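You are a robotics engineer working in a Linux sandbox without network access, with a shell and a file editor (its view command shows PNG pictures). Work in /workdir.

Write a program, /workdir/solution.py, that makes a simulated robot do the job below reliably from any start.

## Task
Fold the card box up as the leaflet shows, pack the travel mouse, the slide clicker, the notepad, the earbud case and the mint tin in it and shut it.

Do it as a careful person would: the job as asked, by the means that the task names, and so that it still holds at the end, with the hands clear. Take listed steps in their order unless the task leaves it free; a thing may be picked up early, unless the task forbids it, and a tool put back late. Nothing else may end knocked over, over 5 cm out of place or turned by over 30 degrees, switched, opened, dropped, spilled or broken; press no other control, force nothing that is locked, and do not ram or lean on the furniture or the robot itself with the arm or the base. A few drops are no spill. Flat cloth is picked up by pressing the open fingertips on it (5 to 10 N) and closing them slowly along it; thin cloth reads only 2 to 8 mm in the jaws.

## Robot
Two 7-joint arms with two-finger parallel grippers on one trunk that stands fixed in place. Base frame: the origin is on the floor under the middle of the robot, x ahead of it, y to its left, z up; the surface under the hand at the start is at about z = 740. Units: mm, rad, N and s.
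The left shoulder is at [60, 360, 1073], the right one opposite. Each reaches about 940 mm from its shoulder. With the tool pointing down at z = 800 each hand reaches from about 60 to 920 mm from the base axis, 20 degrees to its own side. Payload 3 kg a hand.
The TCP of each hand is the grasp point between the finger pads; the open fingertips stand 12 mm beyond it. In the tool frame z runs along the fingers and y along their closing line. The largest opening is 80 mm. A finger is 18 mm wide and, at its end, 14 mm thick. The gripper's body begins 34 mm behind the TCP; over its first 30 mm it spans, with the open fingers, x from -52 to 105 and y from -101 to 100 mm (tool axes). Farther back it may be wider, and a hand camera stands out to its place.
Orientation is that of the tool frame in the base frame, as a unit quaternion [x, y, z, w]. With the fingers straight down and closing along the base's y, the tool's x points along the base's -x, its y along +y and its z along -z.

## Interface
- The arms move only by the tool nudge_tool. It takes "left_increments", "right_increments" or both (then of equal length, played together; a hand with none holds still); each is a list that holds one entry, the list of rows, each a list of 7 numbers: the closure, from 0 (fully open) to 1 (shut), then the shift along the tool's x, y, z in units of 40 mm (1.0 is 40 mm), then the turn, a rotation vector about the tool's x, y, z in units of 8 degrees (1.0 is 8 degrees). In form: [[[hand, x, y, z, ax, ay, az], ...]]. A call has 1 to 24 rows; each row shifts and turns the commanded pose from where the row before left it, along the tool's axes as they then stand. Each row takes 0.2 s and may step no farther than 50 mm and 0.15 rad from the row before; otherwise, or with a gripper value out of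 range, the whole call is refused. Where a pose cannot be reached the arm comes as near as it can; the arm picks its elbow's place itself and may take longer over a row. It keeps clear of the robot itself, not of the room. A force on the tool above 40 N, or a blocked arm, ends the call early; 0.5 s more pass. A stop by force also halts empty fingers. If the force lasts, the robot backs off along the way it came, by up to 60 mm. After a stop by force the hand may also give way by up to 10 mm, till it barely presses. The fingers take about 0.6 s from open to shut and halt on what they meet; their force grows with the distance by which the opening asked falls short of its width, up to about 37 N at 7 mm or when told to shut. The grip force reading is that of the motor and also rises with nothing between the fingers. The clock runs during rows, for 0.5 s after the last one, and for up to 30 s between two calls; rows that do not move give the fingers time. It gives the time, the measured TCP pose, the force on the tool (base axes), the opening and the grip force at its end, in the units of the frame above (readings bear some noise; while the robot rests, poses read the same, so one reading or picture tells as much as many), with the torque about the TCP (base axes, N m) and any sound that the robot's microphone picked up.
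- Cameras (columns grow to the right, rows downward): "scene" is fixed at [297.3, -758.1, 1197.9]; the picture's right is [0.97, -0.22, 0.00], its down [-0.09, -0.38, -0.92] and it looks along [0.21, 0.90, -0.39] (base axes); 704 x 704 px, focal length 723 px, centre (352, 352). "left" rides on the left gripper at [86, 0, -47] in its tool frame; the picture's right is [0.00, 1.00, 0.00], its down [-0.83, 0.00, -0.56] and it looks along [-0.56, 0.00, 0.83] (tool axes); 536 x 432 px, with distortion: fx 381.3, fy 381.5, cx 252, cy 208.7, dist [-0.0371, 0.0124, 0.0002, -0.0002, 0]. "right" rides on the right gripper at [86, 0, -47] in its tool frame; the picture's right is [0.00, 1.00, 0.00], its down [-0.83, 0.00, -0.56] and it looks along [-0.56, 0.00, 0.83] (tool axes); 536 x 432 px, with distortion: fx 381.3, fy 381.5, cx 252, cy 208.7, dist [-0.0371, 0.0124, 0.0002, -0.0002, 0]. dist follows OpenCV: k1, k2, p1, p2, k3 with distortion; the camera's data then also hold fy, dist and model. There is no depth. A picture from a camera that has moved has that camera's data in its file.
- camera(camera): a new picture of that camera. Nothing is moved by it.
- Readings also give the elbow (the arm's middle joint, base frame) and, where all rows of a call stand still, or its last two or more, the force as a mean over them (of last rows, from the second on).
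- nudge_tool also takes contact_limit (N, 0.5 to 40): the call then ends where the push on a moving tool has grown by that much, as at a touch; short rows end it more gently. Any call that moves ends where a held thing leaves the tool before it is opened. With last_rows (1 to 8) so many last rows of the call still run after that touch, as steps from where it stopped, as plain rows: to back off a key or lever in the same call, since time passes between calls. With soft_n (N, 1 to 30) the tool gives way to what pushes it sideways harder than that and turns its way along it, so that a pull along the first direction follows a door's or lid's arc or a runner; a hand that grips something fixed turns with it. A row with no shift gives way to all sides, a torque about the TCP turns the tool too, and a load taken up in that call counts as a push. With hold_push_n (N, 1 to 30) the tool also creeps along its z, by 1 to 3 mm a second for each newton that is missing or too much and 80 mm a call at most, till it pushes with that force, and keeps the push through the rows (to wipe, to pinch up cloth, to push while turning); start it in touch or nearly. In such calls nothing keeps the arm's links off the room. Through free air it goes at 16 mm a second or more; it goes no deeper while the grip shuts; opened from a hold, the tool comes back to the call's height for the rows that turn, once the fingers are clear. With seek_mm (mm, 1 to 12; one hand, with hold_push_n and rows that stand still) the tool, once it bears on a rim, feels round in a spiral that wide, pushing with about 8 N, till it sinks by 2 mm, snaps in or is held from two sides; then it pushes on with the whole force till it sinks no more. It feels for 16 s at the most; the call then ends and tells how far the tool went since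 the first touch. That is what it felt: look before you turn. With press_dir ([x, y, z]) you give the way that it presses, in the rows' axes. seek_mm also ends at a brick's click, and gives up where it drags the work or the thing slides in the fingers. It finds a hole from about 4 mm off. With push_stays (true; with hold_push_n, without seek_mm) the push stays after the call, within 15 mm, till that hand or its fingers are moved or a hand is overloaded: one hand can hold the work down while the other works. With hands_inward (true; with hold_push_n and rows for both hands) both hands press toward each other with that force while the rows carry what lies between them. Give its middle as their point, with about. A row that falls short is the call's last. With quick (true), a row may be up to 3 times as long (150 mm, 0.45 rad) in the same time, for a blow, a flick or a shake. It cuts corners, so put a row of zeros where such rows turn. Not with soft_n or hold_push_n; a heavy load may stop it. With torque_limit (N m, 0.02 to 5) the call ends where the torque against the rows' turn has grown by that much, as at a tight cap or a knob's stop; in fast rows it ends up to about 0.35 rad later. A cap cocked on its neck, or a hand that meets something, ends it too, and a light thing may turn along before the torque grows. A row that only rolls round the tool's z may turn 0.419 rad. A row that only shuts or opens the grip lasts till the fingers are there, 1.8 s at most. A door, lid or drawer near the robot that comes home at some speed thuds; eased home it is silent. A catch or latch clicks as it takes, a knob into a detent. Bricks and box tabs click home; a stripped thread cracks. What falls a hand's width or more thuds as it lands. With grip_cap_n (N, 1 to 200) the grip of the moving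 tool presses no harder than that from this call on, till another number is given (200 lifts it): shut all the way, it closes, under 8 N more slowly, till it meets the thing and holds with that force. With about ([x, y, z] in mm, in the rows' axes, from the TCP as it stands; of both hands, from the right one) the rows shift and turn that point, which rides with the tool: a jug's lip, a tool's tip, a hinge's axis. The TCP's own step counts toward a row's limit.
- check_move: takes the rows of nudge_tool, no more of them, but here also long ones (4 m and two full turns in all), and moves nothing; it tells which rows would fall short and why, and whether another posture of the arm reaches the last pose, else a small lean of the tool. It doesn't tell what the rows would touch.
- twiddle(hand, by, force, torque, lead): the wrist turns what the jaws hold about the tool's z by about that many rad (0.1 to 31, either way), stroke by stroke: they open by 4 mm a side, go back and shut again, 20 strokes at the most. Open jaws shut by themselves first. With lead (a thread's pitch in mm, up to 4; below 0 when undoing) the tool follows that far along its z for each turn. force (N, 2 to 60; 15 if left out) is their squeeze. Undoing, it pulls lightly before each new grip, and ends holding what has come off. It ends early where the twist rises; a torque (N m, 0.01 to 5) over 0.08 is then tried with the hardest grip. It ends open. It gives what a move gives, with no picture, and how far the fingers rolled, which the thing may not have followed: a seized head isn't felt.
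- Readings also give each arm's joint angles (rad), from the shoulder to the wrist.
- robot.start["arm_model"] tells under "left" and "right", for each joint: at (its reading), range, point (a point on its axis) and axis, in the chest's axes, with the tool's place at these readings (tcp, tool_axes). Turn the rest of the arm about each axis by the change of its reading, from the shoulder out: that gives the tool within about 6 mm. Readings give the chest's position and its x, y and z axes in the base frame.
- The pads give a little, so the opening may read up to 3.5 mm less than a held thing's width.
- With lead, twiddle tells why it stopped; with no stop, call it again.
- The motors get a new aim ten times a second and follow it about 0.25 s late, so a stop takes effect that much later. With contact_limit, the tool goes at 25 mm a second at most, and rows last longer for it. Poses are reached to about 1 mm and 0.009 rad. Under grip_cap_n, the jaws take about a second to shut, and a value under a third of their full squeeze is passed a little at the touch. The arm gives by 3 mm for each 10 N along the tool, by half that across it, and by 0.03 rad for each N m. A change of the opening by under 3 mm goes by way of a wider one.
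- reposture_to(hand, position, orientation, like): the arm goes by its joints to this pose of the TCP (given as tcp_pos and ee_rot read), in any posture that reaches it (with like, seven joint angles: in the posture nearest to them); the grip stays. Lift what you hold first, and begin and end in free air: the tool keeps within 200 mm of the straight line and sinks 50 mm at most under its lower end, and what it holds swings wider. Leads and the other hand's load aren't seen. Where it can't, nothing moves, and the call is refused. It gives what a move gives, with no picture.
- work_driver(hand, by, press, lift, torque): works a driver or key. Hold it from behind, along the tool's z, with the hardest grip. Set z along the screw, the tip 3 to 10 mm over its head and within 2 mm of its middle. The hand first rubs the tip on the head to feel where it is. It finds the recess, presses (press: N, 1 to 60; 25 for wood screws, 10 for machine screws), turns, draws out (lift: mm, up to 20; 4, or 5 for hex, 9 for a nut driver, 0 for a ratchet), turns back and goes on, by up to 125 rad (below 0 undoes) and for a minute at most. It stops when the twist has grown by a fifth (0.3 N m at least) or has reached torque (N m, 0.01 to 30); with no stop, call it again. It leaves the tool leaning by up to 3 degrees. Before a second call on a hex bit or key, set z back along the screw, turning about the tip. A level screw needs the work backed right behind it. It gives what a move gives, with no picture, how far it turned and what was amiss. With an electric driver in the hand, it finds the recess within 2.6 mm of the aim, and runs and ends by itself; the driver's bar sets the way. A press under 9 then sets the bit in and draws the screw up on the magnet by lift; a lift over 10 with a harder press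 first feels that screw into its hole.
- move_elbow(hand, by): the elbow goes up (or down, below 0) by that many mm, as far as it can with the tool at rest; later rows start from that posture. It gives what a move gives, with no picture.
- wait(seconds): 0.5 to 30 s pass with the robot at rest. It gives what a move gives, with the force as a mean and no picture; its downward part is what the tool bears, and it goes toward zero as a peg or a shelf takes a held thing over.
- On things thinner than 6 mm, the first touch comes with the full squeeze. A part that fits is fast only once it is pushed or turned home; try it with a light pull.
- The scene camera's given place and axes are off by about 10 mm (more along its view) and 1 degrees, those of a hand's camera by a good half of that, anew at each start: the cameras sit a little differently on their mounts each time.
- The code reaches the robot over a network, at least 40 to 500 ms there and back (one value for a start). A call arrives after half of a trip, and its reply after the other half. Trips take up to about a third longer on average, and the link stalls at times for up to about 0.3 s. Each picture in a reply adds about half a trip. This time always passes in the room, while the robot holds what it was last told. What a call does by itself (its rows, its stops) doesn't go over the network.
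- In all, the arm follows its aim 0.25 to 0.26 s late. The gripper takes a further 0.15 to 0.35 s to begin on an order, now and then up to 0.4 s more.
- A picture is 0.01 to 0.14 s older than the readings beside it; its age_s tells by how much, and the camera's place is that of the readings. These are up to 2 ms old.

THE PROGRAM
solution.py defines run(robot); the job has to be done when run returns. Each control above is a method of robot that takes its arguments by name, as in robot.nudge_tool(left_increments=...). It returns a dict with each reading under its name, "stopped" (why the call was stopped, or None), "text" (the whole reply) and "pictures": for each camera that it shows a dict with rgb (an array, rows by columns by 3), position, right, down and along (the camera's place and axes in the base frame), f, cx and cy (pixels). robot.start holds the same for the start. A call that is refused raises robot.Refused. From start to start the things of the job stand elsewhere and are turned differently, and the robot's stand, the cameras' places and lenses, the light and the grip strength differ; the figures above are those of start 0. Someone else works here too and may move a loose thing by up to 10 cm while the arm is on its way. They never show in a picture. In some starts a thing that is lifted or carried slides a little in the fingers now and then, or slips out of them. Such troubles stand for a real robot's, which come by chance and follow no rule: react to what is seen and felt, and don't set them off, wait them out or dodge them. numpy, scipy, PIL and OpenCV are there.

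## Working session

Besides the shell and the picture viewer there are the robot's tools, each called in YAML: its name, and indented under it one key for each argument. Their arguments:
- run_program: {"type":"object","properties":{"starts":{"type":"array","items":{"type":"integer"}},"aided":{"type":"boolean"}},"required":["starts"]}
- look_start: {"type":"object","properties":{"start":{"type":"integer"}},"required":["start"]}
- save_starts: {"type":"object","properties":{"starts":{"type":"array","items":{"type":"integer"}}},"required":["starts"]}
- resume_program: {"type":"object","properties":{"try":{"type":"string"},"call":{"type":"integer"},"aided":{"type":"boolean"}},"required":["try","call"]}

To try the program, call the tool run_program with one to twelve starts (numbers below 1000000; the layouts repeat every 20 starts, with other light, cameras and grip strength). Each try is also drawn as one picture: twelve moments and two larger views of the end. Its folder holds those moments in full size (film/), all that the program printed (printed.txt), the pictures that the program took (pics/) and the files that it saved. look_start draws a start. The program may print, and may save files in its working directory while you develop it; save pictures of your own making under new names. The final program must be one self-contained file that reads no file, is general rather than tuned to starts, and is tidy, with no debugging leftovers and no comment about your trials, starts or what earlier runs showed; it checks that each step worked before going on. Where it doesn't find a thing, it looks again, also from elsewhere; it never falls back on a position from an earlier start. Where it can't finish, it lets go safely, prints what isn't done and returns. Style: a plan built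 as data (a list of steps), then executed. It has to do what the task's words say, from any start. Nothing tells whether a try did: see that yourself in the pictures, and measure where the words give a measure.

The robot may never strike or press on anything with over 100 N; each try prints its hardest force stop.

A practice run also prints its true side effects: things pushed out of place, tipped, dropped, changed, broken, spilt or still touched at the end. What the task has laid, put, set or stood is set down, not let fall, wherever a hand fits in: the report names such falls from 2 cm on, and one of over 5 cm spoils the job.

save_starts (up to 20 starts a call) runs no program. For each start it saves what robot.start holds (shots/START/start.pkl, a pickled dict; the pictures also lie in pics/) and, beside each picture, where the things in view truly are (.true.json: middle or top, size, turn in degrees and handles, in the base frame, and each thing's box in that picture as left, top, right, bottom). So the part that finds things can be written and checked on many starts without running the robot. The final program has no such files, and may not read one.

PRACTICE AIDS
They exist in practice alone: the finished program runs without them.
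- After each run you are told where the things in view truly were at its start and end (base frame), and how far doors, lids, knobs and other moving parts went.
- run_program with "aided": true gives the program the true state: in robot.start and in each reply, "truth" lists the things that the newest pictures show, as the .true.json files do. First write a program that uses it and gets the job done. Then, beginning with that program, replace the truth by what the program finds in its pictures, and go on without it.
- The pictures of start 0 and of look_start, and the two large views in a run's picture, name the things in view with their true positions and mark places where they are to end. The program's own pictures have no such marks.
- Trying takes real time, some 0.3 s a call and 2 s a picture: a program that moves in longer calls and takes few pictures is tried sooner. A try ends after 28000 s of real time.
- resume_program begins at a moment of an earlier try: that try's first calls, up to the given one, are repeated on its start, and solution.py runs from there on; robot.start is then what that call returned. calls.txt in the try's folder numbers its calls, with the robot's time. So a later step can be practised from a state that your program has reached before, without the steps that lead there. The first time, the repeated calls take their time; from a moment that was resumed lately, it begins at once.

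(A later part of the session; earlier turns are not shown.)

```bash
cd /workdir && cat src/c_job.py src/f_plan.py dev/tail.py dev/build.py
```

```text
# ---------------------------------------------------------------- the job

Thing = namedtuple('Thing', 'colour extent radii')      # it is gripped across its first extent
THINGS = {
    'travel mouse': Thing('blue', (54, 89, 28), (25, 36, 14)),
    'slide clicker': Thing('black', (32, 100, 18), (5, 5, 5)),
    'notepad': Thing('yellow', (50, 50, 20), (1, 1, 1)),
    'earbud case': Thing('white', (44, 56, 22), (8, 8, 8)),
    'mint tin': Thing('green', (60, 42, 19), (4, 4, 4)),
}
ROLLS = [Thing(colour, (52, 52, 164), (26, 26, 2)) for colour in ('blue', 'black', 'green')]
PARKED = {'left': vec(420, 520, 1010), 'right': vec(400, -270, 1020)}


class Job:
    """The arms, and what is known of the table and of all that is on it."""

    def __init__(self, robot):
        self.rig = Rig(robot)
        self.left, self.right = self.rig.left, self.rig.right
        self.lenses = {'left': Lens(), 'right': Lens()}
        self.table = 740.0
        self.box = self.edge = self.leaflet = None
        self.things, self.rolls, self.packed = {}, [], []
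        self.blank_views, self.blank_place = [], None

    def other(self, arm):
        return self.left if arm is self.right else self.right

    def park(self, arm):
        if np.linalg.norm(arm.pos - PARKED[arm.side]) > 20:
            arm.travel(Pose(PARKED[arm.side], downward(0), OPEN))

    def view(self, arm):
        hand, other_hand = (Pose(a.pos, a.ori, a.gap) for a in (arm, self.other(arm)))
        return View(arm.picture(), self.lenses[arm.side], hand, other_hand)

    def view_from(self, arm, eye, heading=0, tilt=34):
        """A view from `eye`, or from as near to it as the arm comes."""
        with suppress(OutOfReach):
            arm.travel(viewpoint(eye, heading, tilt)._replace(gap=OPEN))
        return self.view(arm)

    def fit_box(self, views, folds=()):
        """Fit the box to the views, with the named folds left open; tell whether it was found."""
        spread = np.r_[15, 15, 5, 0, np.full(len(FOLD), 2.0)]
        spread[[FOLD[name] for name in folds]] = 25
        expected = self.box.state.copy()
        for widely in (False, True):
            if widely:
                self.box.state = self.box.search(views[0], 150, np.arange(-40, 41, 4.0), 5.0)[0][1]
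            fit = self.box.fit(views, spread)
            if fit.share > 0.7 and np.all(fit.doubt[:3] < (1, 1, 0.5)):
                return True
            self.box.state = expected.copy()
        return False

    def see_box(self, *folds):
        """Look at the box with the left hand's camera, if need be from several places."""
        if self.right.pos[2] < HIGH or self.right.pos[1] > -200:
            self.park(self.right)
        middle = self.box.frame.point([0, 60, 0])
        for offset, heading, tilt in ((vec(-25, 0, 370), 0, 30), (vec(0, 120, 400), -90, 20), (vec(-40, 40, 470), 0, 30)):
            view = self.view_from(self.left, middle + offset, heading, tilt)
            if self.fit_box([view], folds):
                return view
        raise Hitch('the box is not where or as it should be')

    def loose_things(self):
        return {name: solid for name, solid in self.things.items() if name not in self.packed}

    def is_free(self, name, place):
        """Whether the thing could lie at this place: on the table and not in a roll."""
        return (self.edge.local(vec(*place))[0] > 0
                and all(np.linalg.norm(place - roll.state[:2]) > 38 for roll in self.rolls))

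    def see_things(self):
        """Find the things that are still to be packed, with the right hand's camera."""
        best = dict.fromkeys(name for name in THINGS if name not in self.packed)
        for out, y, height in ((200, -150, 400), (200, -330, 400), (310, -230, 380), (110, -230, 380), (200, -30, 460)):
            eye = self.edge.point([out, y, height])
            view = self.view_from(self.right, eye)
            for name, found in best.items():
                solid = Solid(*THINGS[name], self.table)
                share = solid.spot([view], [eye], 270, lambda place: self.is_free(name, place))
                if share > (found or 0.7):
                    best[name], self.things[name] = share, solid
            if all(best.values()):
                return
        raise Hitch('not found: ' + ', '.join(name for name, found in best.items() if not found))

    def free_from(self):
        """The y beyond which no loose thing lies."""
        return max((solid.frame.point(solid.points)[:, 1].max() for solid in self.loose_things().values()), default=0.0)

    def station(self, out, clear, least_x=0.0):
        """A place for the box (x, y, yaw): that far from the table's edge, and `clear` beyond the loose things."""
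        x, y, _ = self.edge.point([out, self.free_from() + clear, 0])
        return vec(max(x, least_x), y, np.degrees(np.arctan2(self.edge.axes[1, 0], self.edge.axes[0, 0])))

    def is_at(self, station, within=6.0):
        return np.all(np.abs(self.box.state[:3] - station) < (within, 3 * within, 3))


def survey(job):
    """Find the table's edge, the blank, the leaflet and the rolls, and learn how the cameras sit."""
    right_view = job.view_from(job.right, vec(440, -170, 1200))
    for eye in (vec(440, 250, 1200), vec(520, 150, 1250), vec(420, 380, 1200)):
        left_view = job.view_from(job.left, eye)
        job.box = Box(eye[0] + 50, eye[1] - 50, job.table)
        merit, job.box.state = job.box.search(left_view, 250, np.arange(-60, 61, 4.0), 5.0)[0]
        if merit > 1.0:
            break
    else:
        raise Hitch('the blank was not found')
    job.park(job.right)
    middle = job.box.frame.point([0, 60, 0])
    left_views = [job.view_from(job.left, middle + offset, heading, tilt) for offset, heading, tilt in (
        (vec(-20, -90, 320), 65, 15), (vec(-150, 30, 250), 0, 5), (vec(0, 130, 320), -90, 15))]
    job.park(job.left)
    right_views = [job.view_from(job.right, middle + offset, heading, tilt) for offset, heading, tilt in (
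        (vec(70, -220, 270), 160, 10), (vec(0, -260, 300), 90, 12), (vec(0, -420, 270), 90, 0), (vec(-130, -200, 270), 15, 5))]
    job.blank_views = [left_view, *left_views, *right_views, right_view]
    spread = np.r_[20, 20, 5, 4, np.zeros(len(FOLD))]
    if job.box.fit(job.blank_views, spread, (30, 20, 12, 8, 5, 4, 3, 3), calibrate=True).share < 0.75:
        raise Hitch('the blank was not made out')
    job.table, job.blank_place = job.box.state[3], job.box.state[:3].copy()
    job.edge = find_table_edge([left_view, right_view], job.table)
    job.leaflet = find_leaflet([left_view, right_view, *left_views], job.table, job.edge.origin[0] + 270)
    job.rolls = []
    view = job.view_from(job.right, job.edge.point([200, -330, 460]))
    for thing in ROLLS:
        roll = Solid(*thing, job.table)
        tiles = [job.edge.point([out, y, 0]) for out in range(60, 400, 80) for y in range(-540, -190, 80)]
        if roll.spot([view], tiles, 42) > 0.5:
            job.rolls.append(roll)
    job.see_things()


# ---------------------------------------------------------------- the plan

LID, FRONT, WALL_TOP = (245,), (-165,), (-78.5, 52.5)     # where a hand holds the box down

PLAN = [
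    ('look over the table', survey),
    ('raise the near side', lift_near_side),
    ('set the near side square', set_square, 'near side', 'right', LID),
    ('raise the far side', lift_far_side),
    ('set the far side square', set_square, 'far side', 'left', FRONT),
    ('turn the far back ear in', turn_ear, 'far back ear', 'left', FRONT),
    ('turn the far front ear in', turn_ear, 'far front ear', 'right', LID),
    ('turn the near front ear in', turn_ear, 'near front ear', 'right', LID),
    ('turn the near back ear in', turn_ear, 'near back ear', 'left', FRONT),
    ('raise the front wall', lift_front),
    ('roll the inner wall in', roll_front),
    ('raise the far wing', lift_lid_flap, 'far wing'),
    ('set the far wing square', set_square, 'far wing', 'left', WALL_TOP),
    ('raise the near wing', lift_lid_flap, 'near wing'),
    ('set the near wing square', set_square, 'near wing', 'left', WALL_TOP),
    ('raise the flap of the lid', lift_lid_flap, 'lid flap'),
    ('raise the back wall', lift_back),
    ('shut the lid', shut_lid),
    ('press the front home', press_front),
]


def run(robot):
    job = Job(robot)
    for title, action, *arguments in PLAN:
        action(job, *arguments)


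# ======== DEV
import pickle, base64, time, traceback
np.set_printoptions(precision=1, suppress=True, linewidth=220)
TN={n:'card box '+n.replace('near','left').replace('far','right').replace('wing','lid wing') for n in FOLD}
AB={n:''.join(w[0] for w in n.split()).replace('fw','FW' if n=='front wall' else 'fw') for n in FOLD}
def _dump(o):
    if isinstance(o,(Lens,Frame,Shape)): return ('@',type(o).__name__,_dump(o.__dict__))
    if isinstance(o,dict): return {k:_dump(v) for k,v in o.items()}
    if type(o) is list: return [_dump(v) for v in o]
    return o
def _load(o):
    if type(o) is tuple and len(o)==3 and isinstance(o[0],str) and o[0]=='@':
        x=object.__new__(globals()[o[1]]); x.__dict__.update(_load(o[2])); return x
    if isinstance(o,dict): return {k:_load(v) for k,v in o.items()}
    if type(o) is list: return [_load(v) for v in o]
    return o
class D: A={}; T={}; n=CFG.get('call',0); shots=[]; states={}; step=-1; job=None; line=''; k=0
def _note(r):
    for t in r.get('truth') or []: D.T[t['name']]=t
def _state(job): return pickle.loads(pickle.dumps(dict(job=_dump({k:v for k,v in job.__dict__.items() if k not in ('rig','left','right','blank_views')}),aims=[tuple(a.aim) for a in (job.left,job.right)],call=D.n,T=dict(D.T))))
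def angles(changed=False):
    A={n:D.T[t]['now'] for n,t in TN.items() if t in D.T}; old=D.A; D.A={n:a if abs(a-old.get(n,0))>1.5 else old.get(n,0) for n,a in A.items()}
    return ' '.join('%s%.0f'%(AB[n],a) for n,a in A.items() if abs(a-old.get(n,0)*changed)>1.5)
def where(): 
    f=[x for x in traceback.extract_stack() if x.name not in ('_call','call','play','go','shift','grip','where','travel','press','_fit','fit_box')]
    return '%s:%d'%(f[-1].name,f[-1].lineno)
def tr(tag=''):
    job=D.job; b=D.T.get('card box'); F=job.box.frame; f=lambda v:','.join('%.0f'%x for x in v)
    print('    .',D.n,tag,*(['box',f([*F.local(np.array(b['centre'])),b['yaw']-job.box.state[2],b['tilt']])] if b else []),angles(True),*['%s(%s F%s g%.0f)'%(a.side[0].upper(),f(F.local(a.pos)),f(F.axes.T@a.force),a.gap) for a in (job.left,job.right) if a.pos[2]<job.table+200])
_call0=Rig.call
def _call(s,control,**k):
    D.n+=1; r=_call0(s,control,**k); _note(r); t=r['text']
    x=re.findall(r'out of reach.*?(\(row.*)',t)+re.findall('heard: .*',t)
    if (r['stopped'] and not ('contact_limit' in k and 'changed by' in r['stopped'])) or x: print('   !',D.n,where(),(r['stopped'] or '')[11:75],*[y[:90] for y in x])
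    if D.step in CFG.get('trace',()) and control=='nudge_tool' and min(a.pos[2] for a in (s.left,s.right) if a.side+'_increments' in k)<D.job.table+CFG.get('below',110): tr(where())
    return r
Rig.call=_call
_view0=Job.view
def _view(s,arm):
    v=_view0(s,arm); pic=dict(v.camera); pic['png']=cv2.imencode('.png',pic.pop('rgb'))[1]
    D.shots.append(dict(tag='%d/%d %s'%(D.step,D.n,arm.side[0]),side=arm.side,pic=pic,hands=[(a.pos,a.ori,a.gap) for a in (arm,s.other(arm))],truth=dict(D.T),state=_state(s)['job'])); return v
Job.view=_view
_sfit0=Shape.fit
def _sfit(s,*a,**k):
    f=_sfit0(s,*a,**k)
    if isinstance(s,Box): D.fit=f
    return f
Shape.fit=_sfit
_fit0=Job.fit_box
def _fit(s,views,folds=(),*a,**k):
    before=s.box.state.copy(); ok=_fit0(s,views,folds,*a,**k); b=D.T.get('card box'); st=s.box.state
    print('  see#%d'%(len(D.shots)-1),'' if ok else 'FAILED','%.2f'%D.fit.share,'moved',st[:3]-before[:3],*(['err',st[:3]-[*b['centre'][:2],b['yaw']]] if b else ['at',st[:3]]),*['%s=%.0f'%(AB[n],s.box[n]) for n in folds],'|',angles(True),*['(%s%.0f)'%(AB[n],D.T[TN[n]]['now']) for n in folds if TN[n] in D.T]); return ok
Job.fit_box=_fit
def run(robot):
    job=D.job=Job(robot); _note(robot.start); t0=time.time()
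    if CFG.get('state'):
        st=pickle.loads(base64.b64decode(CFG['state'])); job.__dict__.update(_load(st['job'])); D.T={**st['T'],**D.T}
        job.left.aim,job.right.aim=(Pose(*a) for a in st['aims'])
    try:
        for k,(title,action,*arguments) in enumerate(PLAN):
            if not CFG.get('first',0)<=k<=CFG.get('last',99) or k in CFG.get('skip',()): continue
            D.step=k; D.states[k]=_state(job); print(k,title,'call',D.n,'t=%.0f'%job.rig.last['t'])
            if CFG.get('retry'): carry_out(job,title,action,arguments)
            else: action(job,*arguments)
            D.states[k+1]=_state(job)
            if k==0:
                print('  table %.1f edge %.1f'%(job.table,job.edge.origin[0]),job.edge.axes[1,0].round(3),'leaf',job.leaflet.origin[:2],'rolls',len(job.rolls),'fit %.2f'%D.fit.share,'things',*[s.state[:2]-D.T[n]['centre'][:2] for n,s in job.things.items() if n in D.T])
        if 'extra' in globals(): extra(job)
    except Hitch as e: print('HITCH',D.n,e,[(f.name,f.lineno) for f in traceback.extract_tb(e.__traceback__)][1:4]); tr()
    except Exception: print(traceback.format_exc()[-900:])
    print('end t=%.0f real %.0f table %.1f'%(job.rig.last['t'],time.time()-t0,job.table),angles())
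    pickle.dump(D.shots,open('shots.pkl','wb')); pickle.dump(D.states,open('states.pkl','wb'))
"""build.py [final] [from=RUN:STEP] [last=N] [trace=1,2] [retry=1] [skip=..] [extra=file]"""
import sys,glob,pickle,base64
src=''.join(open(f).read() for f in sorted(glob.glob('/workdir/src/*.py')))
a=dict(x.split('=') if '=' in x else (x,1) for x in sys.argv[1:]); cfg={}
if 'final' not in a:
    if 'from' in a:
        r,k=a['from'].split(':'); d=sorted(glob.glob('/workdir/runs/%s*'%r))[-1]; st=pickle.load(open(d+'/states.pkl','rb'))[int(k)]
        cfg.update(state=base64.b64encode(pickle.dumps(st)).decode(),first=int(k),call=st['call']); print('resume',d.split('/')[-1],'call',st['call'])
    for k in ('last','retry','below','first'):
        if k in a: cfg[k]=int(a[k])
    for k in ('trace','skip'):
        if k in a: cfg[k]=[int(x) for x in a[k].split(',')]
    src+='\nCFG=%r\n'%cfg+open('/workdir/dev/tail.py').read()
    if 'extra' in a: src+=open(a['extra']).read()
compile(src,'solution.py','exec'); open('/workdir/solution.py','w').write(src)
```

```bash
cd /workdir && cat src/d_fold.py
```

```text
# ---------------------------------------------------------------- moving the box

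def fingertips(job, arm, Y, height):
    """The pose with both open fingertips at that height over the box's middle line."""
    return job.box.frame.pose(vec(0, Y, height + TIP), downward(-90 * arm.sign), OPEN)


@contextmanager
def held_down(job, arm, first_pose, Y, height=CARD):
    """Take an arm to its first pose, while the other holds the box down with its open fingertips."""
    holder = job.other(arm)
    for hand in (job.left, job.right):
        hand.travel(first_pose if hand is arm else fingertips(job, holder, Y, height + 25), LOW)
    pin(job, holder, Y, height)
    yield
    holder.shift(UP * 45)


def pin(job, arm, Y, height=CARD, depth=6):
    """Bring the open fingertips down on the card."""
    arm.go(fingertips(job, arm, Y, height + 3))
    arm.go(fingertips(job, arm, Y, height - depth), step=2.5, rest=2)
    if arm.force[2] < 4:
        raise Hitch('the fingertips have not met the card')


def carry(job, station, *arms):
    """Move the box along the table with the hands that hold it."""
    grasps = {arm: job.box.frame.local_pose(arm.aim) for arm in arms}
    start, ways = job.box.state[:3].copy(), {arm: [] for arm in arms}
    for share in (0.05, 0.2, 0.5, 0.8, 0.95, 1):
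        job.box.state[:3] = start + (station - start) * share
        for arm, grasp in grasps.items():
            ways[arm].append(job.box.frame.pose(*grasp))
    job.rig.play(ways, step=12, turn=3, rest=1)


def tip(job, arm, axis, pivot, *angles):
    """Tip the box, which this hand holds level, about a line; returns the frame of the tipped box."""
    grasp = job.box.frame.local_pose(arm.aim)
    frames = [job.box.frame.tipped(axis, pivot, angle) for angle in angles]
    arm.go(*(frame.pose(*grasp) for frame in frames), step=15, turn=4, rest=1)
    return frames[-1]


def hold_wall(job, arm, name):
    """Pinch a standing wall from above."""
    place, heading, height = {'near side': ((-96.5, -30), 90, 41), 'far side': ((96.5, 25), -90, 41),
                              'front wall': ((0, -78.5), 0, 38)}[name]
    pose = job.box.frame.pose(vec(*place, height), downward(heading), 40)
    arm.travel(pose._replace(p=pose.p + UP * 45))
    arm.go(pose, step=15)
    arm.grip(0, grip_cap_n=20 if name == 'front wall' else 200)
    if not 1.2 < arm.gap < 13:
        raise Hitch(f'the {name} is not between the fingers')


def let_go(arm, gap=40.0):
    arm.grip(gap, grip_cap_n=200)
    arm.shift(-arm.aim.R[:, 2] * 45)


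def bring(job, station, wall):
    """Move the box to a station, unless it is there, with the right hand on one of its walls."""
    if abs(job.box.state[0] - station[0]) > 12 or not job.is_at(station, 20):
        job.park(job.left)
        hold_wall(job, job.right, wall)
        carry(job, station, job.right)
        let_go(job.right)
        job.see_box()


def slide_blank(job):
    """Draw the flat blank square to the table's edge, till its near side overhangs it."""
    arms, spots = (job.left, job.right), (200, -110)
    for _ in range(3):
        job.see_box()
        if job.is_at(job.station(112, 200), 4):
            return
        for arm, Y in zip(arms, spots):
            arm.travel(fingertips(job, arm, Y, 25))
        job.rig.play({arm: [fingertips(job, arm, Y, 10)] for arm, Y in zip(arms, spots)})
        job.rig.play({arm: [fingertips(job, arm, Y, -3)] for arm, Y in zip(arms, spots)}, step=2.5, rest=3)
        for arm in arms:
            arm.press(10, 8)
        if job.blank_views:
            gauge_table(job, np.mean([arm.pos[2] for arm in arms]) - TIP - CARD + 0.3)
        x, y, yaw = job.box.state[:3]
        aside = job.station(112, 214)
        if y < aside[1]:
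            carry(job, vec(x - 8, aside[1], yaw), *arms)
        carry(job, vec(aside[0], job.box.state[1], aside[2]), *arms)
        carry(job, job.station(112, 200), *arms)
        job.rig.play({arm: [Pose(arm.aim.p + UP * 40, arm.aim.R)] for arm in arms})
    raise Hitch('the blank does not follow the fingertips')


def gauge_table(job, height):
    """Take the table's height as felt, and fit the cameras' mounts again."""
    job.table = height
    for shape in (job.box, *job.things.values(), *job.rolls):
        shape.state[3] = height
    job.edge.origin[2] = job.leaflet.origin[2] = height
    blank = Box(0, 0, height)
    blank.state[:3] = job.blank_place
    blank.fit(job.blank_views, np.r_[20, 20, 5, 0, np.zeros(len(FOLD))], (6, 4, 3), calibrate=True)
    job.blank_views = []


# ---------------------------------------------------------------- flaps

HANDLES = {                     # where a flap's crease is worked, and the side to which the camera is turned
    'near side': (vec(-96.5, -30), -EY), 'far side': (vec(96.5, 10), EY),
    'front wall': (vec(0, -81.5), -EX), 'inner wall': (vec(15, -137.4), -EX),
    'near wing': (vec(-92.5, 215), EY), 'far wing': (vec(92.5, 215), EY), 'lid flap': (vec(0, 283), -EX),
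}


class Crease:
    """Poses at a flap, by their place out from its crease and up, and by the hand's lean toward the box."""

    def __init__(self, frame, name):
        self.frame, self.name = frame, name
        self.hinge, self.camera_side = HANDLES[name]
        self.out, self.length = PANELS[name].out, PANELS[name].length

    def at(self, out, up, lean, gap=None):
        R = rot(np.cross(self.out, UP), lean) @ tool(-UP, self.camera_side)
        return self.frame.pose(self.hinge + self.out * out + UP * up, R, gap)

    def on(self, radius, angle, push=0):
        """The jaws round the flap, that far from the crease, with the flap at that angle."""
        return self.at(radius * cosd(angle), CARD / 2 + radius * sind(angle) - push, angle - 90)

    def ledge(self, out, up, lean, gap):
        """The top of the outer finger's pad at this place."""
        return self.at(out - cosd(lean) * gap / 2 + 6 * sind(lean), up - sind(lean) * gap / 2 - 6 * cosd(lean), lean, gap)

    def hook(self, arm, low, high, lean, gap):
        """Bring the top of the outer pad under the flap's edge, and lift it."""
        beside, under = self.length + 14, self.length - 9
        arm.travel(self.ledge(beside, low + 60, lean, gap), LOW)
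        arm.go(self.ledge(beside, low, lean, gap), step=15)
        arm.go(self.ledge(under, low, lean, gap), self.ledge(under, high, lean, gap), step=8)

    def clasp(self, arm):
        arm.grip(0, grip_cap_n=200)
        if not 1.2 < arm.gap < 6:
            raise Hitch(f'the {self.name} is not between the fingers')

    def seat(self, arm):
        """Lower the held flap till its crease bears on the table; returns the height of the TCP over the crease."""
        if not arm.shift(-UP * 45, step=5, contact_limit=7):
            raise Hitch(f'the {self.name} has not come down on the table')
        return self.frame.local(arm.pos)[2] - CARD / 2


def stand_flap(job, arm, name, lean, station=None):
    """Set down the flap that the hand holds, turn it upright, take the box to a station, and let go."""
    crease = Crease(job.box.frame, name)
    radius = crease.seat(arm) / cosd(lean)
    offset = (crease.frame.local(arm.pos) - crease.hinge) @ crease.out + radius * sind(lean)
    job.box.state[:2] += (crease.frame.axes @ crease.out)[:2] * offset
    crease.frame = job.box.frame
    arm.go(*(crease.on(radius, angle, 3) for angle in np.linspace(90 + lean, 94, 4)), rest=6)
    arm.go(crease.on(radius, 90, -1))
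    if station is not None:
        carry(job, station, arm)
    let_go(arm, 50)
    job.box[name] = 50
    job.box.state[:2] -= (job.box.frame.axes @ crease.out)[:2] * 10
    job.see_box(name)
    if job.box[name] < 30:
        raise Hitch(f'the {name} has not stayed up')


def lift_near_side(job):
    """Take the near side by its edge, where it overhangs the table, and stand it up."""
    slide_blank(job)
    job.park(job.left)
    crease = Crease(job.box.frame, 'near side')
    crease.hook(job.right, -2.5, 36, -17, OPEN)
    crease.clasp(job.right)
    stand_flap(job, job.right, 'near side', -17, job.station(108, 200, 400) - EX * 10)


def lift_far_side(job):
    """Tip the box over the table's edge by its near side, so that the left hand gets under the far side."""
    job.park(job.left)
    hold_wall(job, job.right, 'near side')
    carry(job, job.station(62, 200), job.right)
    tip(job, job.right, EY, vec(-62, 0), -4, -8, -11.5)
    crease = Crease(job.box.frame, 'far side')
    crease.hook(job.left, 26, 36, -17, 60)
    job.right.grip(70)
    crease.clasp(job.left)
    job.right.shift(-job.right.aim.R[:, 2] * 45)
    job.park(job.right)
    stand_flap(job, job.left, 'far side', -17, job.station(118, 200))


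def set_square(job, name, side, held_at):
    """Push a raised flap past its place with the shut fingertips, till it stands square by itself."""
    arm, panel = getattr(job, side), PANELS[name]
    hinge, radius = panel.crease + EY * 40 * arm.sign * (panel.parent == 'floor'), panel.length - 12

    def corner(out, up):
        return job.box.frame.pose(hinge + panel.out * (out + 14) + UP * (up + TIP), downward(-90 * arm.sign), 0)

    def against(angle):
        return corner(radius * cosd(angle) + CARD / 2 * sind(angle), CARD / 2 * (1 - cosd(angle)) + radius * sind(angle))

    for top in np.array([0, 6, 12]) + (158 if panel.parent == 'floor' else 148):
        outside = panel.length * max(cosd(job.box[name]), 0) + 11
        with held_down(job, arm, corner(outside, 75), *held_at):
            arm.go(corner(outside, 28), step=15)
            arm.go(*map(against, np.linspace(100, top, 8)), step=8)
            job.rig.wait(6)
            arm.go(*map(against, np.linspace(top, 100, 6)[1:]), corner(14, 38), corner(14, 80), step=12)
        job.box[name] = 87
        job.see_box(name)
        if job.box[name] > 79:
            return
    raise Hitch(f'the {name} does not stand square')


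def turn_ear(job, name, side, held_at):
    """Pinch an ear and turn it inward past its place, so that it stays there."""
    arm, (sx, sy) = getattr(job, side), np.sign(PANELS[name].crease[:2])
    bring(job, job.station(116, 200, 398), 'near side')

    def held(angle, flip, gap=None, height=38):
        along = vec(-sx * sind(angle), sy * cosd(angle))
        return job.box.frame.pose(vec(sx * 97.5, sy * 79.8, height) + along * 43, tool(-UP, along * flip), gap)

    flip = min((1, -1), key=lambda flip: abs(arm.twist(held(75, flip))))
    start = job.box[name]
    with held_down(job, arm, held(start, flip, 40, 80), *held_at):
        arm.go(held(start, flip), step=15)
        arm.grip(0, grip_cap_n=200)
        if not 1.2 < arm.gap < 6:
            raise Hitch(f'the {name} is not between the fingers')
        arm.go(*(held(angle, flip) for angle in np.linspace(start, 151, 21)[1:]))
        job.rig.wait(3)
        arm.go(*(held(angle, flip) for angle in np.linspace(151, 88, 9)[1:]), rest=1)
        let_go(arm, 30)
    job.box[name] = 85
    job.box[name] = job.box.ear_angle(job.see_box(), name)
    if job.box[name] < 70:
        raise Hitch(f'the {name} has not stayed in')


# ---------------------------------------------------------------- the front

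def inner_crease(wall, inner):
    """Where the inner wall's crease is, out from the front crease and up, with both walls at these angles."""
    top = (wall + inner) / 2
    return np.array([49.9 * cosd(wall) + 6 * cosd(top), CARD / 2 + 49.9 * sind(wall) + 6 * sind(top)])


def lift_front(job):
    """Tip the box by its far side, take the inner wall by its edge and raise the front with it."""
    left, right = job.left, job.right
    job.park(left)
    job.see_things()
    job.park(right)
    hold_wall(job, left, 'far side')
    carry(job, job.station(141, 285), left)
    crease = Crease(tip(job, left, EY, vec(-130, 0), -6, -12, -17), 'inner wall')
    crease.hook(right, -10, 6, -25, 74)
    left.grip(60)
    crease.clasp(right)
    left.shift(UP * 45)
    job.park(left)
    crease.frame = job.box.frame
    right.go(crease.at(0, 50, 0), step=8, turn=4, rest=1)
    radius = crease.seat(right) - 3
    carry(job, job.station(122, 155), right)
    job.box['wall top'], job.box['inner wall'] = 22, 66
    left.travel(fingertips(job, left, 240, 30))
    pin(job, left, 240, depth=9)
    crease = Crease(job.box.frame, 'front wall')
    crease.hinge = crease.hinge + EX * crease.frame.local(right.pos)[0]

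    def held(wall, inner, push=0):
        out, up = inner_crease(wall, inner) + radius * np.array([cosd(inner), sind(inner)])
        return crease.at(out, up - push, inner - 90)

    right.go(*(held(wall, 90 + max(wall - 20, 0) / 2, 2) for wall in (10, 20, 30, 40, 50, 60, 70, 80, 88, 96)), rest=14)
    right.go(*(held(*angles) for angles in ((80, 120), (70, 112), (60, 104), (52, 96))), rest=1)
    let_go(right, 30)
    left.shift(UP * 45)
    job.box['front wall'], job.box['wall top'], job.box['inner wall'] = 50, 11, 33
    job.see_box('front wall', 'inner wall')
    if job.box['front wall'] < 30:
        raise Hitch('the front wall has not stayed up')


def roll_front(job):
    """Roll the inner wall over the front ears and down into the box, and press its tabs home."""
    left, right = job.left, job.right
    left.travel(fingertips(job, left, 240, 30))
    pin(job, left, 240, depth=9)
    crease = Crease(job.box.frame, 'front wall')

    def rolling(wall, inner, lean, gap=None, off=0, lift=0):
        """The inner fingertip on the inner wall's back; with no gap given, the outer one at the front wall."""
        off += CARD / 2 + max(0, 14 * sind(180 + lean - inner))
        touch = inner_crease(wall, inner) + np.array([[cosd(inner), sind(inner)], [sind(inner), -cosd(inner)]]) @ (32, off)
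        gap = gap or (2.5 - touch[0]) / cosd(lean)
        out, up = touch + np.array([[cosd(lean), -sind(lean)], [sind(lean), cosd(lean)]]) @ (gap / 2, TIP)
        return crease.at(out, up + lift, lean, gap)

    right.travel(rolling(50, 95, -10, 62, 14, 45), LOW)
    right.go(rolling(50, 95, -10, 62, 14), step=15)
    right.go(*(rolling(*angles, 62) for angles in
               ((50, 95, -10), (61, 115, -15), (72, 135, -20), (82, 155, -25), (85, 168, -25))), step=10, rest=1)
    for inner, lean in ((180, -25), (200, -22), (220, -15), (238, -8), (254, 0)):
        right.go(rolling(90, inner, lean), step=5, rest=2)
    right.go(rolling(90, 270, 0)._replace(gap=0), step=5, rest=3)
    if not 6 < right.gap < 12:
        raise Hitch('the inner wall has not turned down')
    right.grip(0, rest=1, grip_cap_n=10)
    heard = len(job.rig.sounds)
    right.press(35, 34)
    right.grip(36, grip_cap_n=200)
    right.shift(-UP, rest=3)
    right.press(35, 6)
    right.shift(UP * 70)
    left.shift(UP * 45)
    job.box['front wall'] = job.box['wall top'] = job.box['inner wall'] = 90
    for name in ('near side', 'far side', 'near front ear', 'far front ear'):
        job.box[name] = 90
    job.see_box('front wall')
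    if job.box['front wall'] < 82:
        raise Hitch('the front wall has sprung back')


# ---------------------------------------------------------------- the lid

def pitch(job, station, angle):
    """Take the box to a station by its front wall and tip its lid up; returns the hand's level pose."""
    job.park(job.left)
    hold_wall(job, job.right, 'front wall')
    carry(job, station, job.right)
    level = job.right.aim
    tip(job, job.right, EX, vec(0, -83), angle / 2, angle)
    return level


def lift_lid_flap(job, name):
    """Tip the lid up, take one of its wings or its flap by the edge, and stand it up."""
    out = 110 if name == 'far wing' else max(126, 437 - job.edge.origin[0])
    level = pitch(job, job.station(out, 145), 8 if name == 'lid flap' else 11)
    crease = Crease(job.box.frame, name)
    crease.hook(job.left, 25, 34, -20, OPEN)
    job.right.go(level, turn=4, rest=1)
    job.right.grip(70, grip_cap_n=200)
    crease.clasp(job.left)
    job.right.shift(UP * 45)
    stand_flap(job, job.left, name, -20)


def slanted(job, Y, height, tilt):
    """The open fingertips at this place, pointing toward +Y by `tilt`, with the camera on top."""
    along = vec(0, sind(tilt), -cosd(tilt))
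    return job.box.frame.pose(vec(0, Y, height) - TIP * along, tool(along, np.sign(tilt) * EY), OPEN)


def behind_lid(job, wall, lid, distance, tilt=60):
    """The open fingertips on the lid's outside, that far from its crease, with the back wall and the lid at these angles."""
    along, inward = vec(0, cosd(wall + lid), sind(wall + lid)), vec(0, -sind(wall + lid), cosd(wall + lid))
    touch = vec(0, 81.3 + 49.2 * cosd(wall), CARD / 2 + 49.2 * sind(wall)) + along * distance - inward * CARD / 2
    upper = vec(0, -cosd(tilt), sind(tilt))
    _, Y, height = touch - FINGER * np.tanh(8 * inward @ upper) * upper
    return slanted(job, Y, height, -tilt)


def lift_back(job):
    """Get under the lid and raise it with the back wall, so that both stay half up."""
    left, right = job.left, job.right
    level = pitch(job, job.station(max(112, 400 - job.edge.origin[0]), 145), 13)
    left.travel(slanted(job, 345, 100, -60))
    left.go(*(slanted(job, *place, -60) for place in ((345, 33), (262, 33), (262, 48))), step=15)
    right.go(level, turn=4, rest=1)
    left.go(*(behind_lid(job, 0.86 * a, 0.14 * a, np.interp(a, (25, 60), (140, 128))) for a in range(25, 106, 10)), step=20, rest=1)
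    job.rig.wait(10)
    left.go(*(behind_lid(job, a, 0, 128) for a in (85, 70, 55, 40, 32)), step=20, rest=1)
    left.shift(job.box.frame.axes @ vec(0, 70))
    let_go(right, 36)
    job.box['back wall'] = 40
    job.see_box('back wall')
    if job.box['back wall'] < 25:
        raise Hitch('the back wall has not stayed up')


def on_lid(job, slope, roll, push, distance=3):
    """One fingertip, or with no roll both, on the lid near its crease; the lid is `slope` short of level."""
    along, inward = vec(0, -cosd(slope), sind(slope)), vec(0, -sind(slope), -cosd(slope))
    place = vec(0, 81.3, 50.7 - push) + along * (distance + 47 * sind(roll)) - inward * (TIP + CARD / 2)
    return job.box.frame.pose(place, tool(inward, rot(inward, roll) @ along), OPEN)


def on_flap(job, slope, angle, distance):
    """The fingertips on the lid's flap, that far from its crease, with the flap at that angle."""
    crease, way = vec(0, 81.3 - 152.5 * cosd(slope), 50.7 + 152.5 * sind(slope)), 180 - slope + angle
    touch = crease + distance * vec(0, cosd(way), sind(way)) + CARD / 2 * vec(0, sind(way), -cosd(way))
    _, Y, height = touch - FINGER * vec(0, cosd(55), sind(55))
    return slanted(job, Y, height, 55)


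def shut_lid(job):
    """Swing the lid over, tuck its flap in behind the front wall and press it down."""
    left, right = job.left, job.right
    job.see_box()
    back = job.box['back wall']
    left.travel(slanted(job, 350, 90, -60))
    right.travel(slanted(job, -120, 36, 55), LOW)
    right.go(slanted(job, -88.5, 36, 55), step=10)
    left.go(behind_lid(job, back - 10, 0, 135), step=20)
    left.go(*(behind_lid(job, 0.86 * a, 0.14 * a, np.interp(a, (60, 100), (135, 100))) for a in (45, 60, 75, 90, 100)), step=20, rest=2)
    left.go(*(behind_lid(job, 90, lid, 110 - lid, 50) for lid in (20, 30, 40)), step=15, rest=2)
    left.go(on_lid(job, 45, 0, 0, 65), on_lid(job, 42, 20, 0, 35), on_lid(job, 38, 40, 0), step=10, rest=2)
    left.go(on_lid(job, 30, 40, 3), on_lid(job, 24, 40, 9), step=4, rest=2)
    right.go(slanted(job, -125, 40, 55), on_flap(job, 24, 40, 33), step=15)
    for slope, angle, distance in ((24, 60, 30), (22, 80, 30), (21, 100, 30), (18, 104, 26), (15, 106, 20), (12.5, 108, 15)):
        job.rig.play({left: [on_lid(job, slope, 40, 9)], right: [on_flap(job, slope, angle, distance)]}, rest=2)
    right.shift(job.box.frame.axes @ vec(0, -30), step=8, rest=2)
    right.shift(job.box.frame.axes @ vec(0, -50, 30))
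    for slope in (8, 3, 0, -3):
        left.go(on_lid(job, slope, 40, 9), step=5, rest=3)
    job.rig.wait(3)
    left.shift(UP * 16, step=4)
    left.shift(UP * 100, step=20)
    for name in FOLD:
        job.box[name] = 90
    job.see_box()


def press_front(job):
    """Press along the top of the front wall, so that its tabs sit fully in their slots."""
    job.park(job.left)
    job.right.travel(fingertips(job, job.right, -78.5, 80))
    pin(job, job.right, -78.5, 52.5)
    job.right.press(34, 12)
    job.right.shift(UP * 60, step=10)
```

```bash
cd /workdir && cat dev/kin.py dev/vis.py dev/layouts.py dev/sheet.py && tail -30 runs/058_start10/printed.txt && tail -8 runs/058_start10/calls.txt | cut -c1-250 && ls runs/058_start10 runs/058_start10/film; ls runs | tail -70 | tr '\n' ' '
```

```text
import numpy as np, pickle
from scipy.spatial.transform import Rotation as Rot
def rodr(a,t):
    K=np.array([[0,-a[2],a[1]],[a[2],0,-a[0]],[-a[1],a[0],0]]); return np.eye(3)+np.sin(t)*K+(1-np.cos(t))*K@K
class Kin:
    def __init__(s,m):
        s.at=np.array(m['at']); s.lo,s.hi=np.array(m['range']).T; s.pt=np.array(m['point'])+[0,0,1073]; s.ax=np.array(m['axis']); s.ax/=np.linalg.norm(s.ax,axis=1)[:,None]
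        s.tcp=np.array(m['tcp'])+[0,0,1073]; s.R0=Rot.from_matrix(np.array(m['tool_axes']).T).as_matrix()
    def fk(s,q):
        R=np.eye(3); t=np.zeros(3); P=[];A=[]
        for i in range(7):
            P.append(R@s.pt[i]+t); A.append(R@s.ax[i]); Q=rodr(s.ax[i],q[i]-s.at[i]); t=R@(s.pt[i]-Q@s.pt[i])+t; R=R@Q
        return R@s.tcp+t,R@s.R0,np.array(P),np.array(A)
    def ik(s,q,p,R,it=30):
        q=q.copy()
        for k in range(it):
            tp,tR,P,A=s.fk(q); e=np.r_[(p-tp)/300,Rot.from_matrix(R@tR.T).as_rotvec()]
            if np.abs(e).max()<3e-4 and k>1: break
            J=np.vstack([np.cross(A,tp-P).T/300,A.T]); m=np.minimum(q-s.lo,s.hi-q)
            g=np.where(m<.35,(.35-m)*np.sign(s.lo+s.hi-2*q),0)*.5; g[2]-=.03*q[2]
            free=np.ones(7)
            for _ in range(3):
                Jf=J*free; Ji=Jf.T@np.linalg.inv(Jf@Jf.T+1e-4*np.eye(6)); d=Ji@e+(np.eye(7)-Ji@Jf)@(g*free)*(k<it-8)
                d*=min(1,.3/max(1e-9,np.abs(d).max())); bad=((q+d>s.hi)|(q+d<s.lo))&(free>0)
                if not bad.any(): break
                free[bad]=0
            q=np.clip(q+d,s.lo,s.hi)
        tp,tR,_,_=s.fk(q)
        return q,np.linalg.norm(p-tp),np.degrees(Rot.from_matrix(R@tR.T).magnitude())
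import sys,glob,time,pickle; sys.path.insert(0,'/workdir/dev')
import sheet as sh
exec(''.join(open(f).read() for f in sorted(glob.glob('/workdir/src/*.py'))))
CFG={}; exec(open('/workdir/dev/tail.py').read().split('class D:')[0])
def shots(run):
    S=sh.load(sorted(glob.glob('/workdir/runs/%s*'%run))[-1]+'/shots.pkl')
    for s in S:
        s['job']=_load(s['state']); ln=s['job']['lenses'][s['side']]
        s['v']=View(s['pic'],ln,*(Pose(*h) for h in s['hands']))
    return S
def true_box(s):
    T=s['truth']; b=Box(*T['card box']['centre'][:2],740); b.state[2]=T['card box']['yaw']
    for n,t in TN.items():
        if t in T: b[n]=T[t]['now']
    return b
def draw(v,shapes,reach=3,gain=1.3):
    im=np.clip(v.camera['rgb']*gain*(0.6+0.4*v.free[...,None]),0,255).astype(np.uint8)
    for s in shapes:
        _,_,uv,_=s.rim(v); _,_,e,n,ok=s.match(v,reach)
        for p,q,k,m in zip(uv,e,ok,n):
            cv2.circle(im,tuple(int(round(a)) for a in p),0,(0,255,0) if k and abs((p-q)@m)<2 else (255,0,0),-1)
    return im
import json,glob,numpy as np
def truth(k):
    T={}
    for f in sorted(glob.glob(f'/workdir/shots/{k}/pics/*.true.json')):
        for t in json.load(open(f))['things']: T[t['name']]=t
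    return T
EDGE=dict(enumerate([255,305,405,355,405,255,255,355,355,355,405,405,255,355,405,255,305,305,405,405]))
if __name__=='__main__':
  for k in range(20):
    T=truth(k); f=lambda n:'%4d,%4d'%tuple(T[n]['centre'][:2]) if n in T else '    ?    '
    l=T.get('box leaflet')
    print('%2d e%d box %s %3d | leaf %s %s |'%(k,EDGE[k]-6,f('card box'),T['card box']['yaw'],f('box leaflet'),'%3d'%(l['yaw']+90) if l else ''),*[f(n) for n in ('travel mouse','slide clicker','notepad','earbud case','mint tin')],'| roll',f('black bag roll'))
import sys,pickle,cv2,numpy as np
from PIL import Image
def load(path):
    S=pickle.load(open(path,'rb'))
    for s in S: s['pic']['rgb']=cv2.imdecode(s['pic']['png'],1)
    return S
def sheet(ims,out,cols=3,scale=1,labels=None):
    ims=[cv2.resize(i,None,fx=scale,fy=scale,interpolation=cv2.INTER_AREA if scale<1 else cv2.INTER_CUBIC) for i in ims]
    h,w=ims[0].shape[:2]; rows=(len(ims)+cols-1)//cols; W=np.zeros((rows*h,cols*w,3),np.uint8)
    for k,i in enumerate(ims):
        if labels: i=cv2.putText(i.copy(),labels[k],(4,14),0,.45,(255,255,0),1)
        W[k//cols*h:k//cols*h+h,k%cols*w:k%cols*w+w]=i
    Image.fromarray(W).save(out)
if __name__=='__main__':
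    S=load(sys.argv[1]); a,b=int(sys.argv[2]),int(sys.argv[3]); sc=float(sys.argv[4]) if len(sys.argv)>4 else 1
    sheet([s['pic']['rgb'] for s in S[a:b]],'pics/t.png',int(3/sc),sc,['%d %s'%(a+k,s['tag']) for k,s in enumerate(S[a:b])])
9 raise the front wall call 203 t=473
    . 208 hold_wall:870 box -1,0,2,-0,0 ns86 nfe85 nbe85 fs86 ffe85 fbe85 L(96,23,89 F1,-0,0 g40)
    . 209 hold_wall:871 box -1,0,2,-0,0  L(98,26,41 F-0,0,-0 g40)
    . 210 hold_wall:872 box 1,1,2,-0,0 fs90 L(98,25,41 F1,1,-0 g2)
    . 211 carry:854 box 2,2,2,0,0  L(99,26,40 F-0,0,-0 g2)
    . 214 hook:962 box -4,1,39,0,17  L(77,25,104 F1,-0,0 g2) R(6,-164,42 F-1,-0,-0 g74)
    . 215 hook:963 box -4,1,40,0,17 FW3 L(77,25,104 F-0,-0,0 g2) R(2,-140,57 F1,0,-1 g74)
    . 217 clasp:966 box -22,2,12,7,4 FW14 wt23 iw25 bw3 fs85 L(77,25,104 F0,-0,0 g60) R(2,-140,57 F0,0,0 g3)
    . 220 lift_front:1095 box -4,-0,28,0,15 FW2 wt29 iw60 R(13,-137,51 F1,1,3 g3)
    . 221 seat:972 box 2,1,2,0,0 wt22 iw67 R(13,-136,28 F-1,-0,2 g3)
    . 222 carry:854 box 2,1,2,0,1 FW0 R(14,-136,28 F-0,0,1 g3)
    . 223 lift_front:1099 box 3,1,2,0,0  L(0,241,43 F1,-1,1 g80) R(14,-136,28 F-1,1,2 g2)
    . 224 pin:840 box 3,1,2,0,0  L(1,240,18 F1,0,-1 g80) R(14,-136,28 F-1,0,3 g2)
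    . 225 pin:841 box 3,1,1,0,0  L(0,240,15 F-5,0,26 g80) R(14,-136,29 F1,0,2 g2)
   ! 226 lift_front:1108  (row 8: the arm would meet the other arm; short by 11.0 mm and 0.087 rad)
    . 226 lift_front:1108 box 4,2,1,0,0 FW67 wt15 iw35 L(0,240,15 F-2,3,26 g80) R(15,-90,75 F0,-4,3 g2)
   ! 227 lift_front:1108  (row 1: the arm would meet the other arm; short by 11.0 mm and 0.07 rad)
    . 227 lift_front:1108 box 4,2,1,0,0  L(0,240,15 F-3,2,26 g80) R(15,-90,75 F0,-3,4 g2)
   ! 228 lift_front:1108  (row 1: the arm would meet the other arm; short by 10.0 mm and 0.07 rad)
    . 228 lift_front:1108 box 4,2,1,0,0  L(0,240,15 F-2,2,26 g80) R(15,-90,75 F1,-4,4 g2)
   ! 229 lift_front:1108  (row 1: the arm would meet the other arm; short by 11.0 mm and 0.07 rad)
    . 229 lift_front:1108 box 4,2,1,0,0  L(0,240,15 F-3,2,26 g80) R(15,-90,75 F0,-4,4 g2)
   ! 230 lift_front:1108  (row 1: the arm would meet the other arm; short by 11.0 mm and 0.07 rad)
    . 230 lift_front:1108 box 4,2,1,0,0  L(0,240,15 F-2,1,26 g80) R(15,-90,75 F1,-4,4 g2)
HITCH 230 a pose is out of reach [('lift_front', 1108), ('go', 210), ('play', 177)]
    . 230  box 4,2,1,0,0  L(0,240,15 F-2,1,26 g80) R(15,-90,75 F1,-4,4 g2)
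end t=534 real 92 table 740.0 FW67 wt14 iw35 bw3 ns85 nfe86 nbe84 fs85 ffe86 fbe84
223 524.5 s nudge_tool
224 525.4 s nudge_tool
225 527.6 s nudge_tool
226 530.8 s nudge_tool
227 531.7 s nudge_tool
228 532.6 s nudge_tool
229 533.6 s nudge_tool
230 534.5 s nudge_tool
runs/058_start10:
calls.txt
film
film.png
pics
printed.txt
shots.pkl
solution.py
states.pkl

runs/058_start10/film:
00_439s.png
01_439s.png
02_464s.png
03_464s.png
04_464s.png
05_490s.png
06_490s.png
07_517s.png
08_517s.png
09_517s.png
10_535s.png
11_535s.png
002_start0 003_start0 004_start5 005_start10 006_start10 007_start10 008_start10 009_start10 010_start10 011_start10 012_start10 013_start10 014_start10 015_start10 016_start10 017_start10 018_start10 019_start10 020_start10 021_start10 022_start10 023_start10 024_start10 025_start10 026_start10 027_start10 028_start10 029_start10 030_start10 031_start10 032_start10 033_start10 034_start10 035_start10 036_start10 037_start10 038_start10 039_start10 040_start10 041_start10 042_start10 043_start10 044_start10 045_start10 046_start10 047_start10 048_start10 049_start10 050_start10 051_start0 052_start22 052_start32 052_start9 053_start10 054_start10 055_start10 056_start10 057_start10 058_start10 
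```

```bash
cd /workdir && grep -n "def " dev/m.py && sed -n '/^def front/,/^def rollin/p' dev/m.py | head -70
```

```text
6:def R_of(q): return Rot.from_quat(q).as_matrix()
7:def unit(v):
9:def frame(z,x):
12:def rot(axis,deg): return Rot.from_rotvec(unit(axis)*np.radians(deg)).as_matrix()
13:def sind(a): return np.sin(np.radians(a))
14:def cosd(a): return np.cos(np.radians(a))
15:def v3(v): return np.array([v[0],v[1],0.])
18:    def __init__(s,robot):
21:    def note(s,r):
23:    def call(s,name,**k):
25:    def shot(s,c):
27:    def fix(s):
29:    def W(s,p): return s.o+s.Rb@np.array(p,float)
30:    def L(s,p): return s.Rb.T@(np.array(p)-s.o)
31:    def ang(s,n): return s.T[n]['now'] if n in s.T else None
32:    def angles(s,tag=''):
35:    def extra(s):
38:    def __init__(s,rig,h):
46:    def sync(s): s.p,s.R=s.pos,s.ori
47:    def rows(s,way,step,ang):
59:    def go(s,way,gap=None,step=45,ang=0.14,rest=0,ok=False,again=3,**kw):
74:    def grip(s,gap,rest=0,**kw): return s.go([(s.p,s.R)],gap,rest=rest,**kw)
75:    def shift(s,d,**kw): return s.go([(s.p+np.array(d,float),s.R)],**kw)
76:    def travel(s,p,R,gap=None,z=860):
80:        def head(p,R):
92:    def park(s):
95:    def __init__(s,b,name,H,out,cam,length):
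97:    def at(s,x,z,tau): return (s.b.W(s.H+s.out*x+UP*z), s.b.Rb@rot(s.ax,tau)@frame([0,0,-1],s.cam))
98:    def on(s,r,phi,tau,pen=0): return s.at(r*cosd(phi),1.5+r*sind(phi)-pen,tau)
99:    def ledge(s,x,z,tau,g): return s.at(x-cosd(tau)*g/2+6*sind(tau),z-sind(tau)*g/2-6*cosd(tau),tau)
100:    def st(s,a,tag):
105:def pin(a,at,cam,pen=11,lean=0):
108:def ear(a,sx,sy,flip,top=150,hold=2,r=44,z=36):
110:    def at(psi):
113:    def st(tag): print('  ',name,tag,b.ang(name),'side',b.ang(side),'F',b.Rb.T@a.F,'Mz',a.M[2],'gap',a.gap,'box',b.L(b.T['card box']['centre']),b.T['card box']['yaw'],'q7 %.2f'%a.q[6])
120:def slide(a,x,y,cam=(0,-1)):
123:def hook(a,c,x,z0,z1,tau=-17):
128:def clasp(a,c):
131:def seat(a,c,tau=-17):
136:def raise_flap(a,c,r,top=105,tau=-17):
141:def fold(a,c,f0=53,top=148,hold=3,over=14,t0=-28):
157:def hold_wall(a,c,r):
163:def carry(a,x=None,y=None,yaw=None,axis=(1,0,0),pivot=(0,0,0),tilts=(0,)):
174:    def __init__(s,b,axis,pivot,deg): s.b=b; s.Q=rot(axis,deg); s.pv=np.array(pivot,float); s.Rb=b.Rb@s.Q
175:    def W(s,p): return s.b.W(s.pv+s.Q@(np.array(p,float)-s.pv))
176:def chain(theta,psi):
180:def fst(a,tag):
183:def roll_in(a,X=0,r=32):
185:    def pose(theta,psi,tau,gap=None,pen=0,slack=1,lift=0):
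201:def hold_front(a,X=0):
204:def lid_pose(b,beta,lam,s,tilt,off=0):
209:def lst(a,tag):
212:def otip(c,x,z,tau,g):
215:def push_over(a,c,top,hold,f0=50,r=27,gap=50):
220:    def st(tag): print('   push',tag,b.ang(c.name),'F',b.Rb.T@a.F,'tcp',b.L(a.pos)-c.H,'piv',b.L(b.T[c.name]['pivot'])-c.H,'lid',b.ang('lid'),b.ang('back wall'))
229:def pack(a,name,turn,w,at,line,on):
237:def slant(b,y,z,tilt,X=0):
240:def both(b,wl,wr,rest=1):
246:def lid2(b,gam,roll,press,rear=3):
250:def tuck(b,gam,f,r):
```

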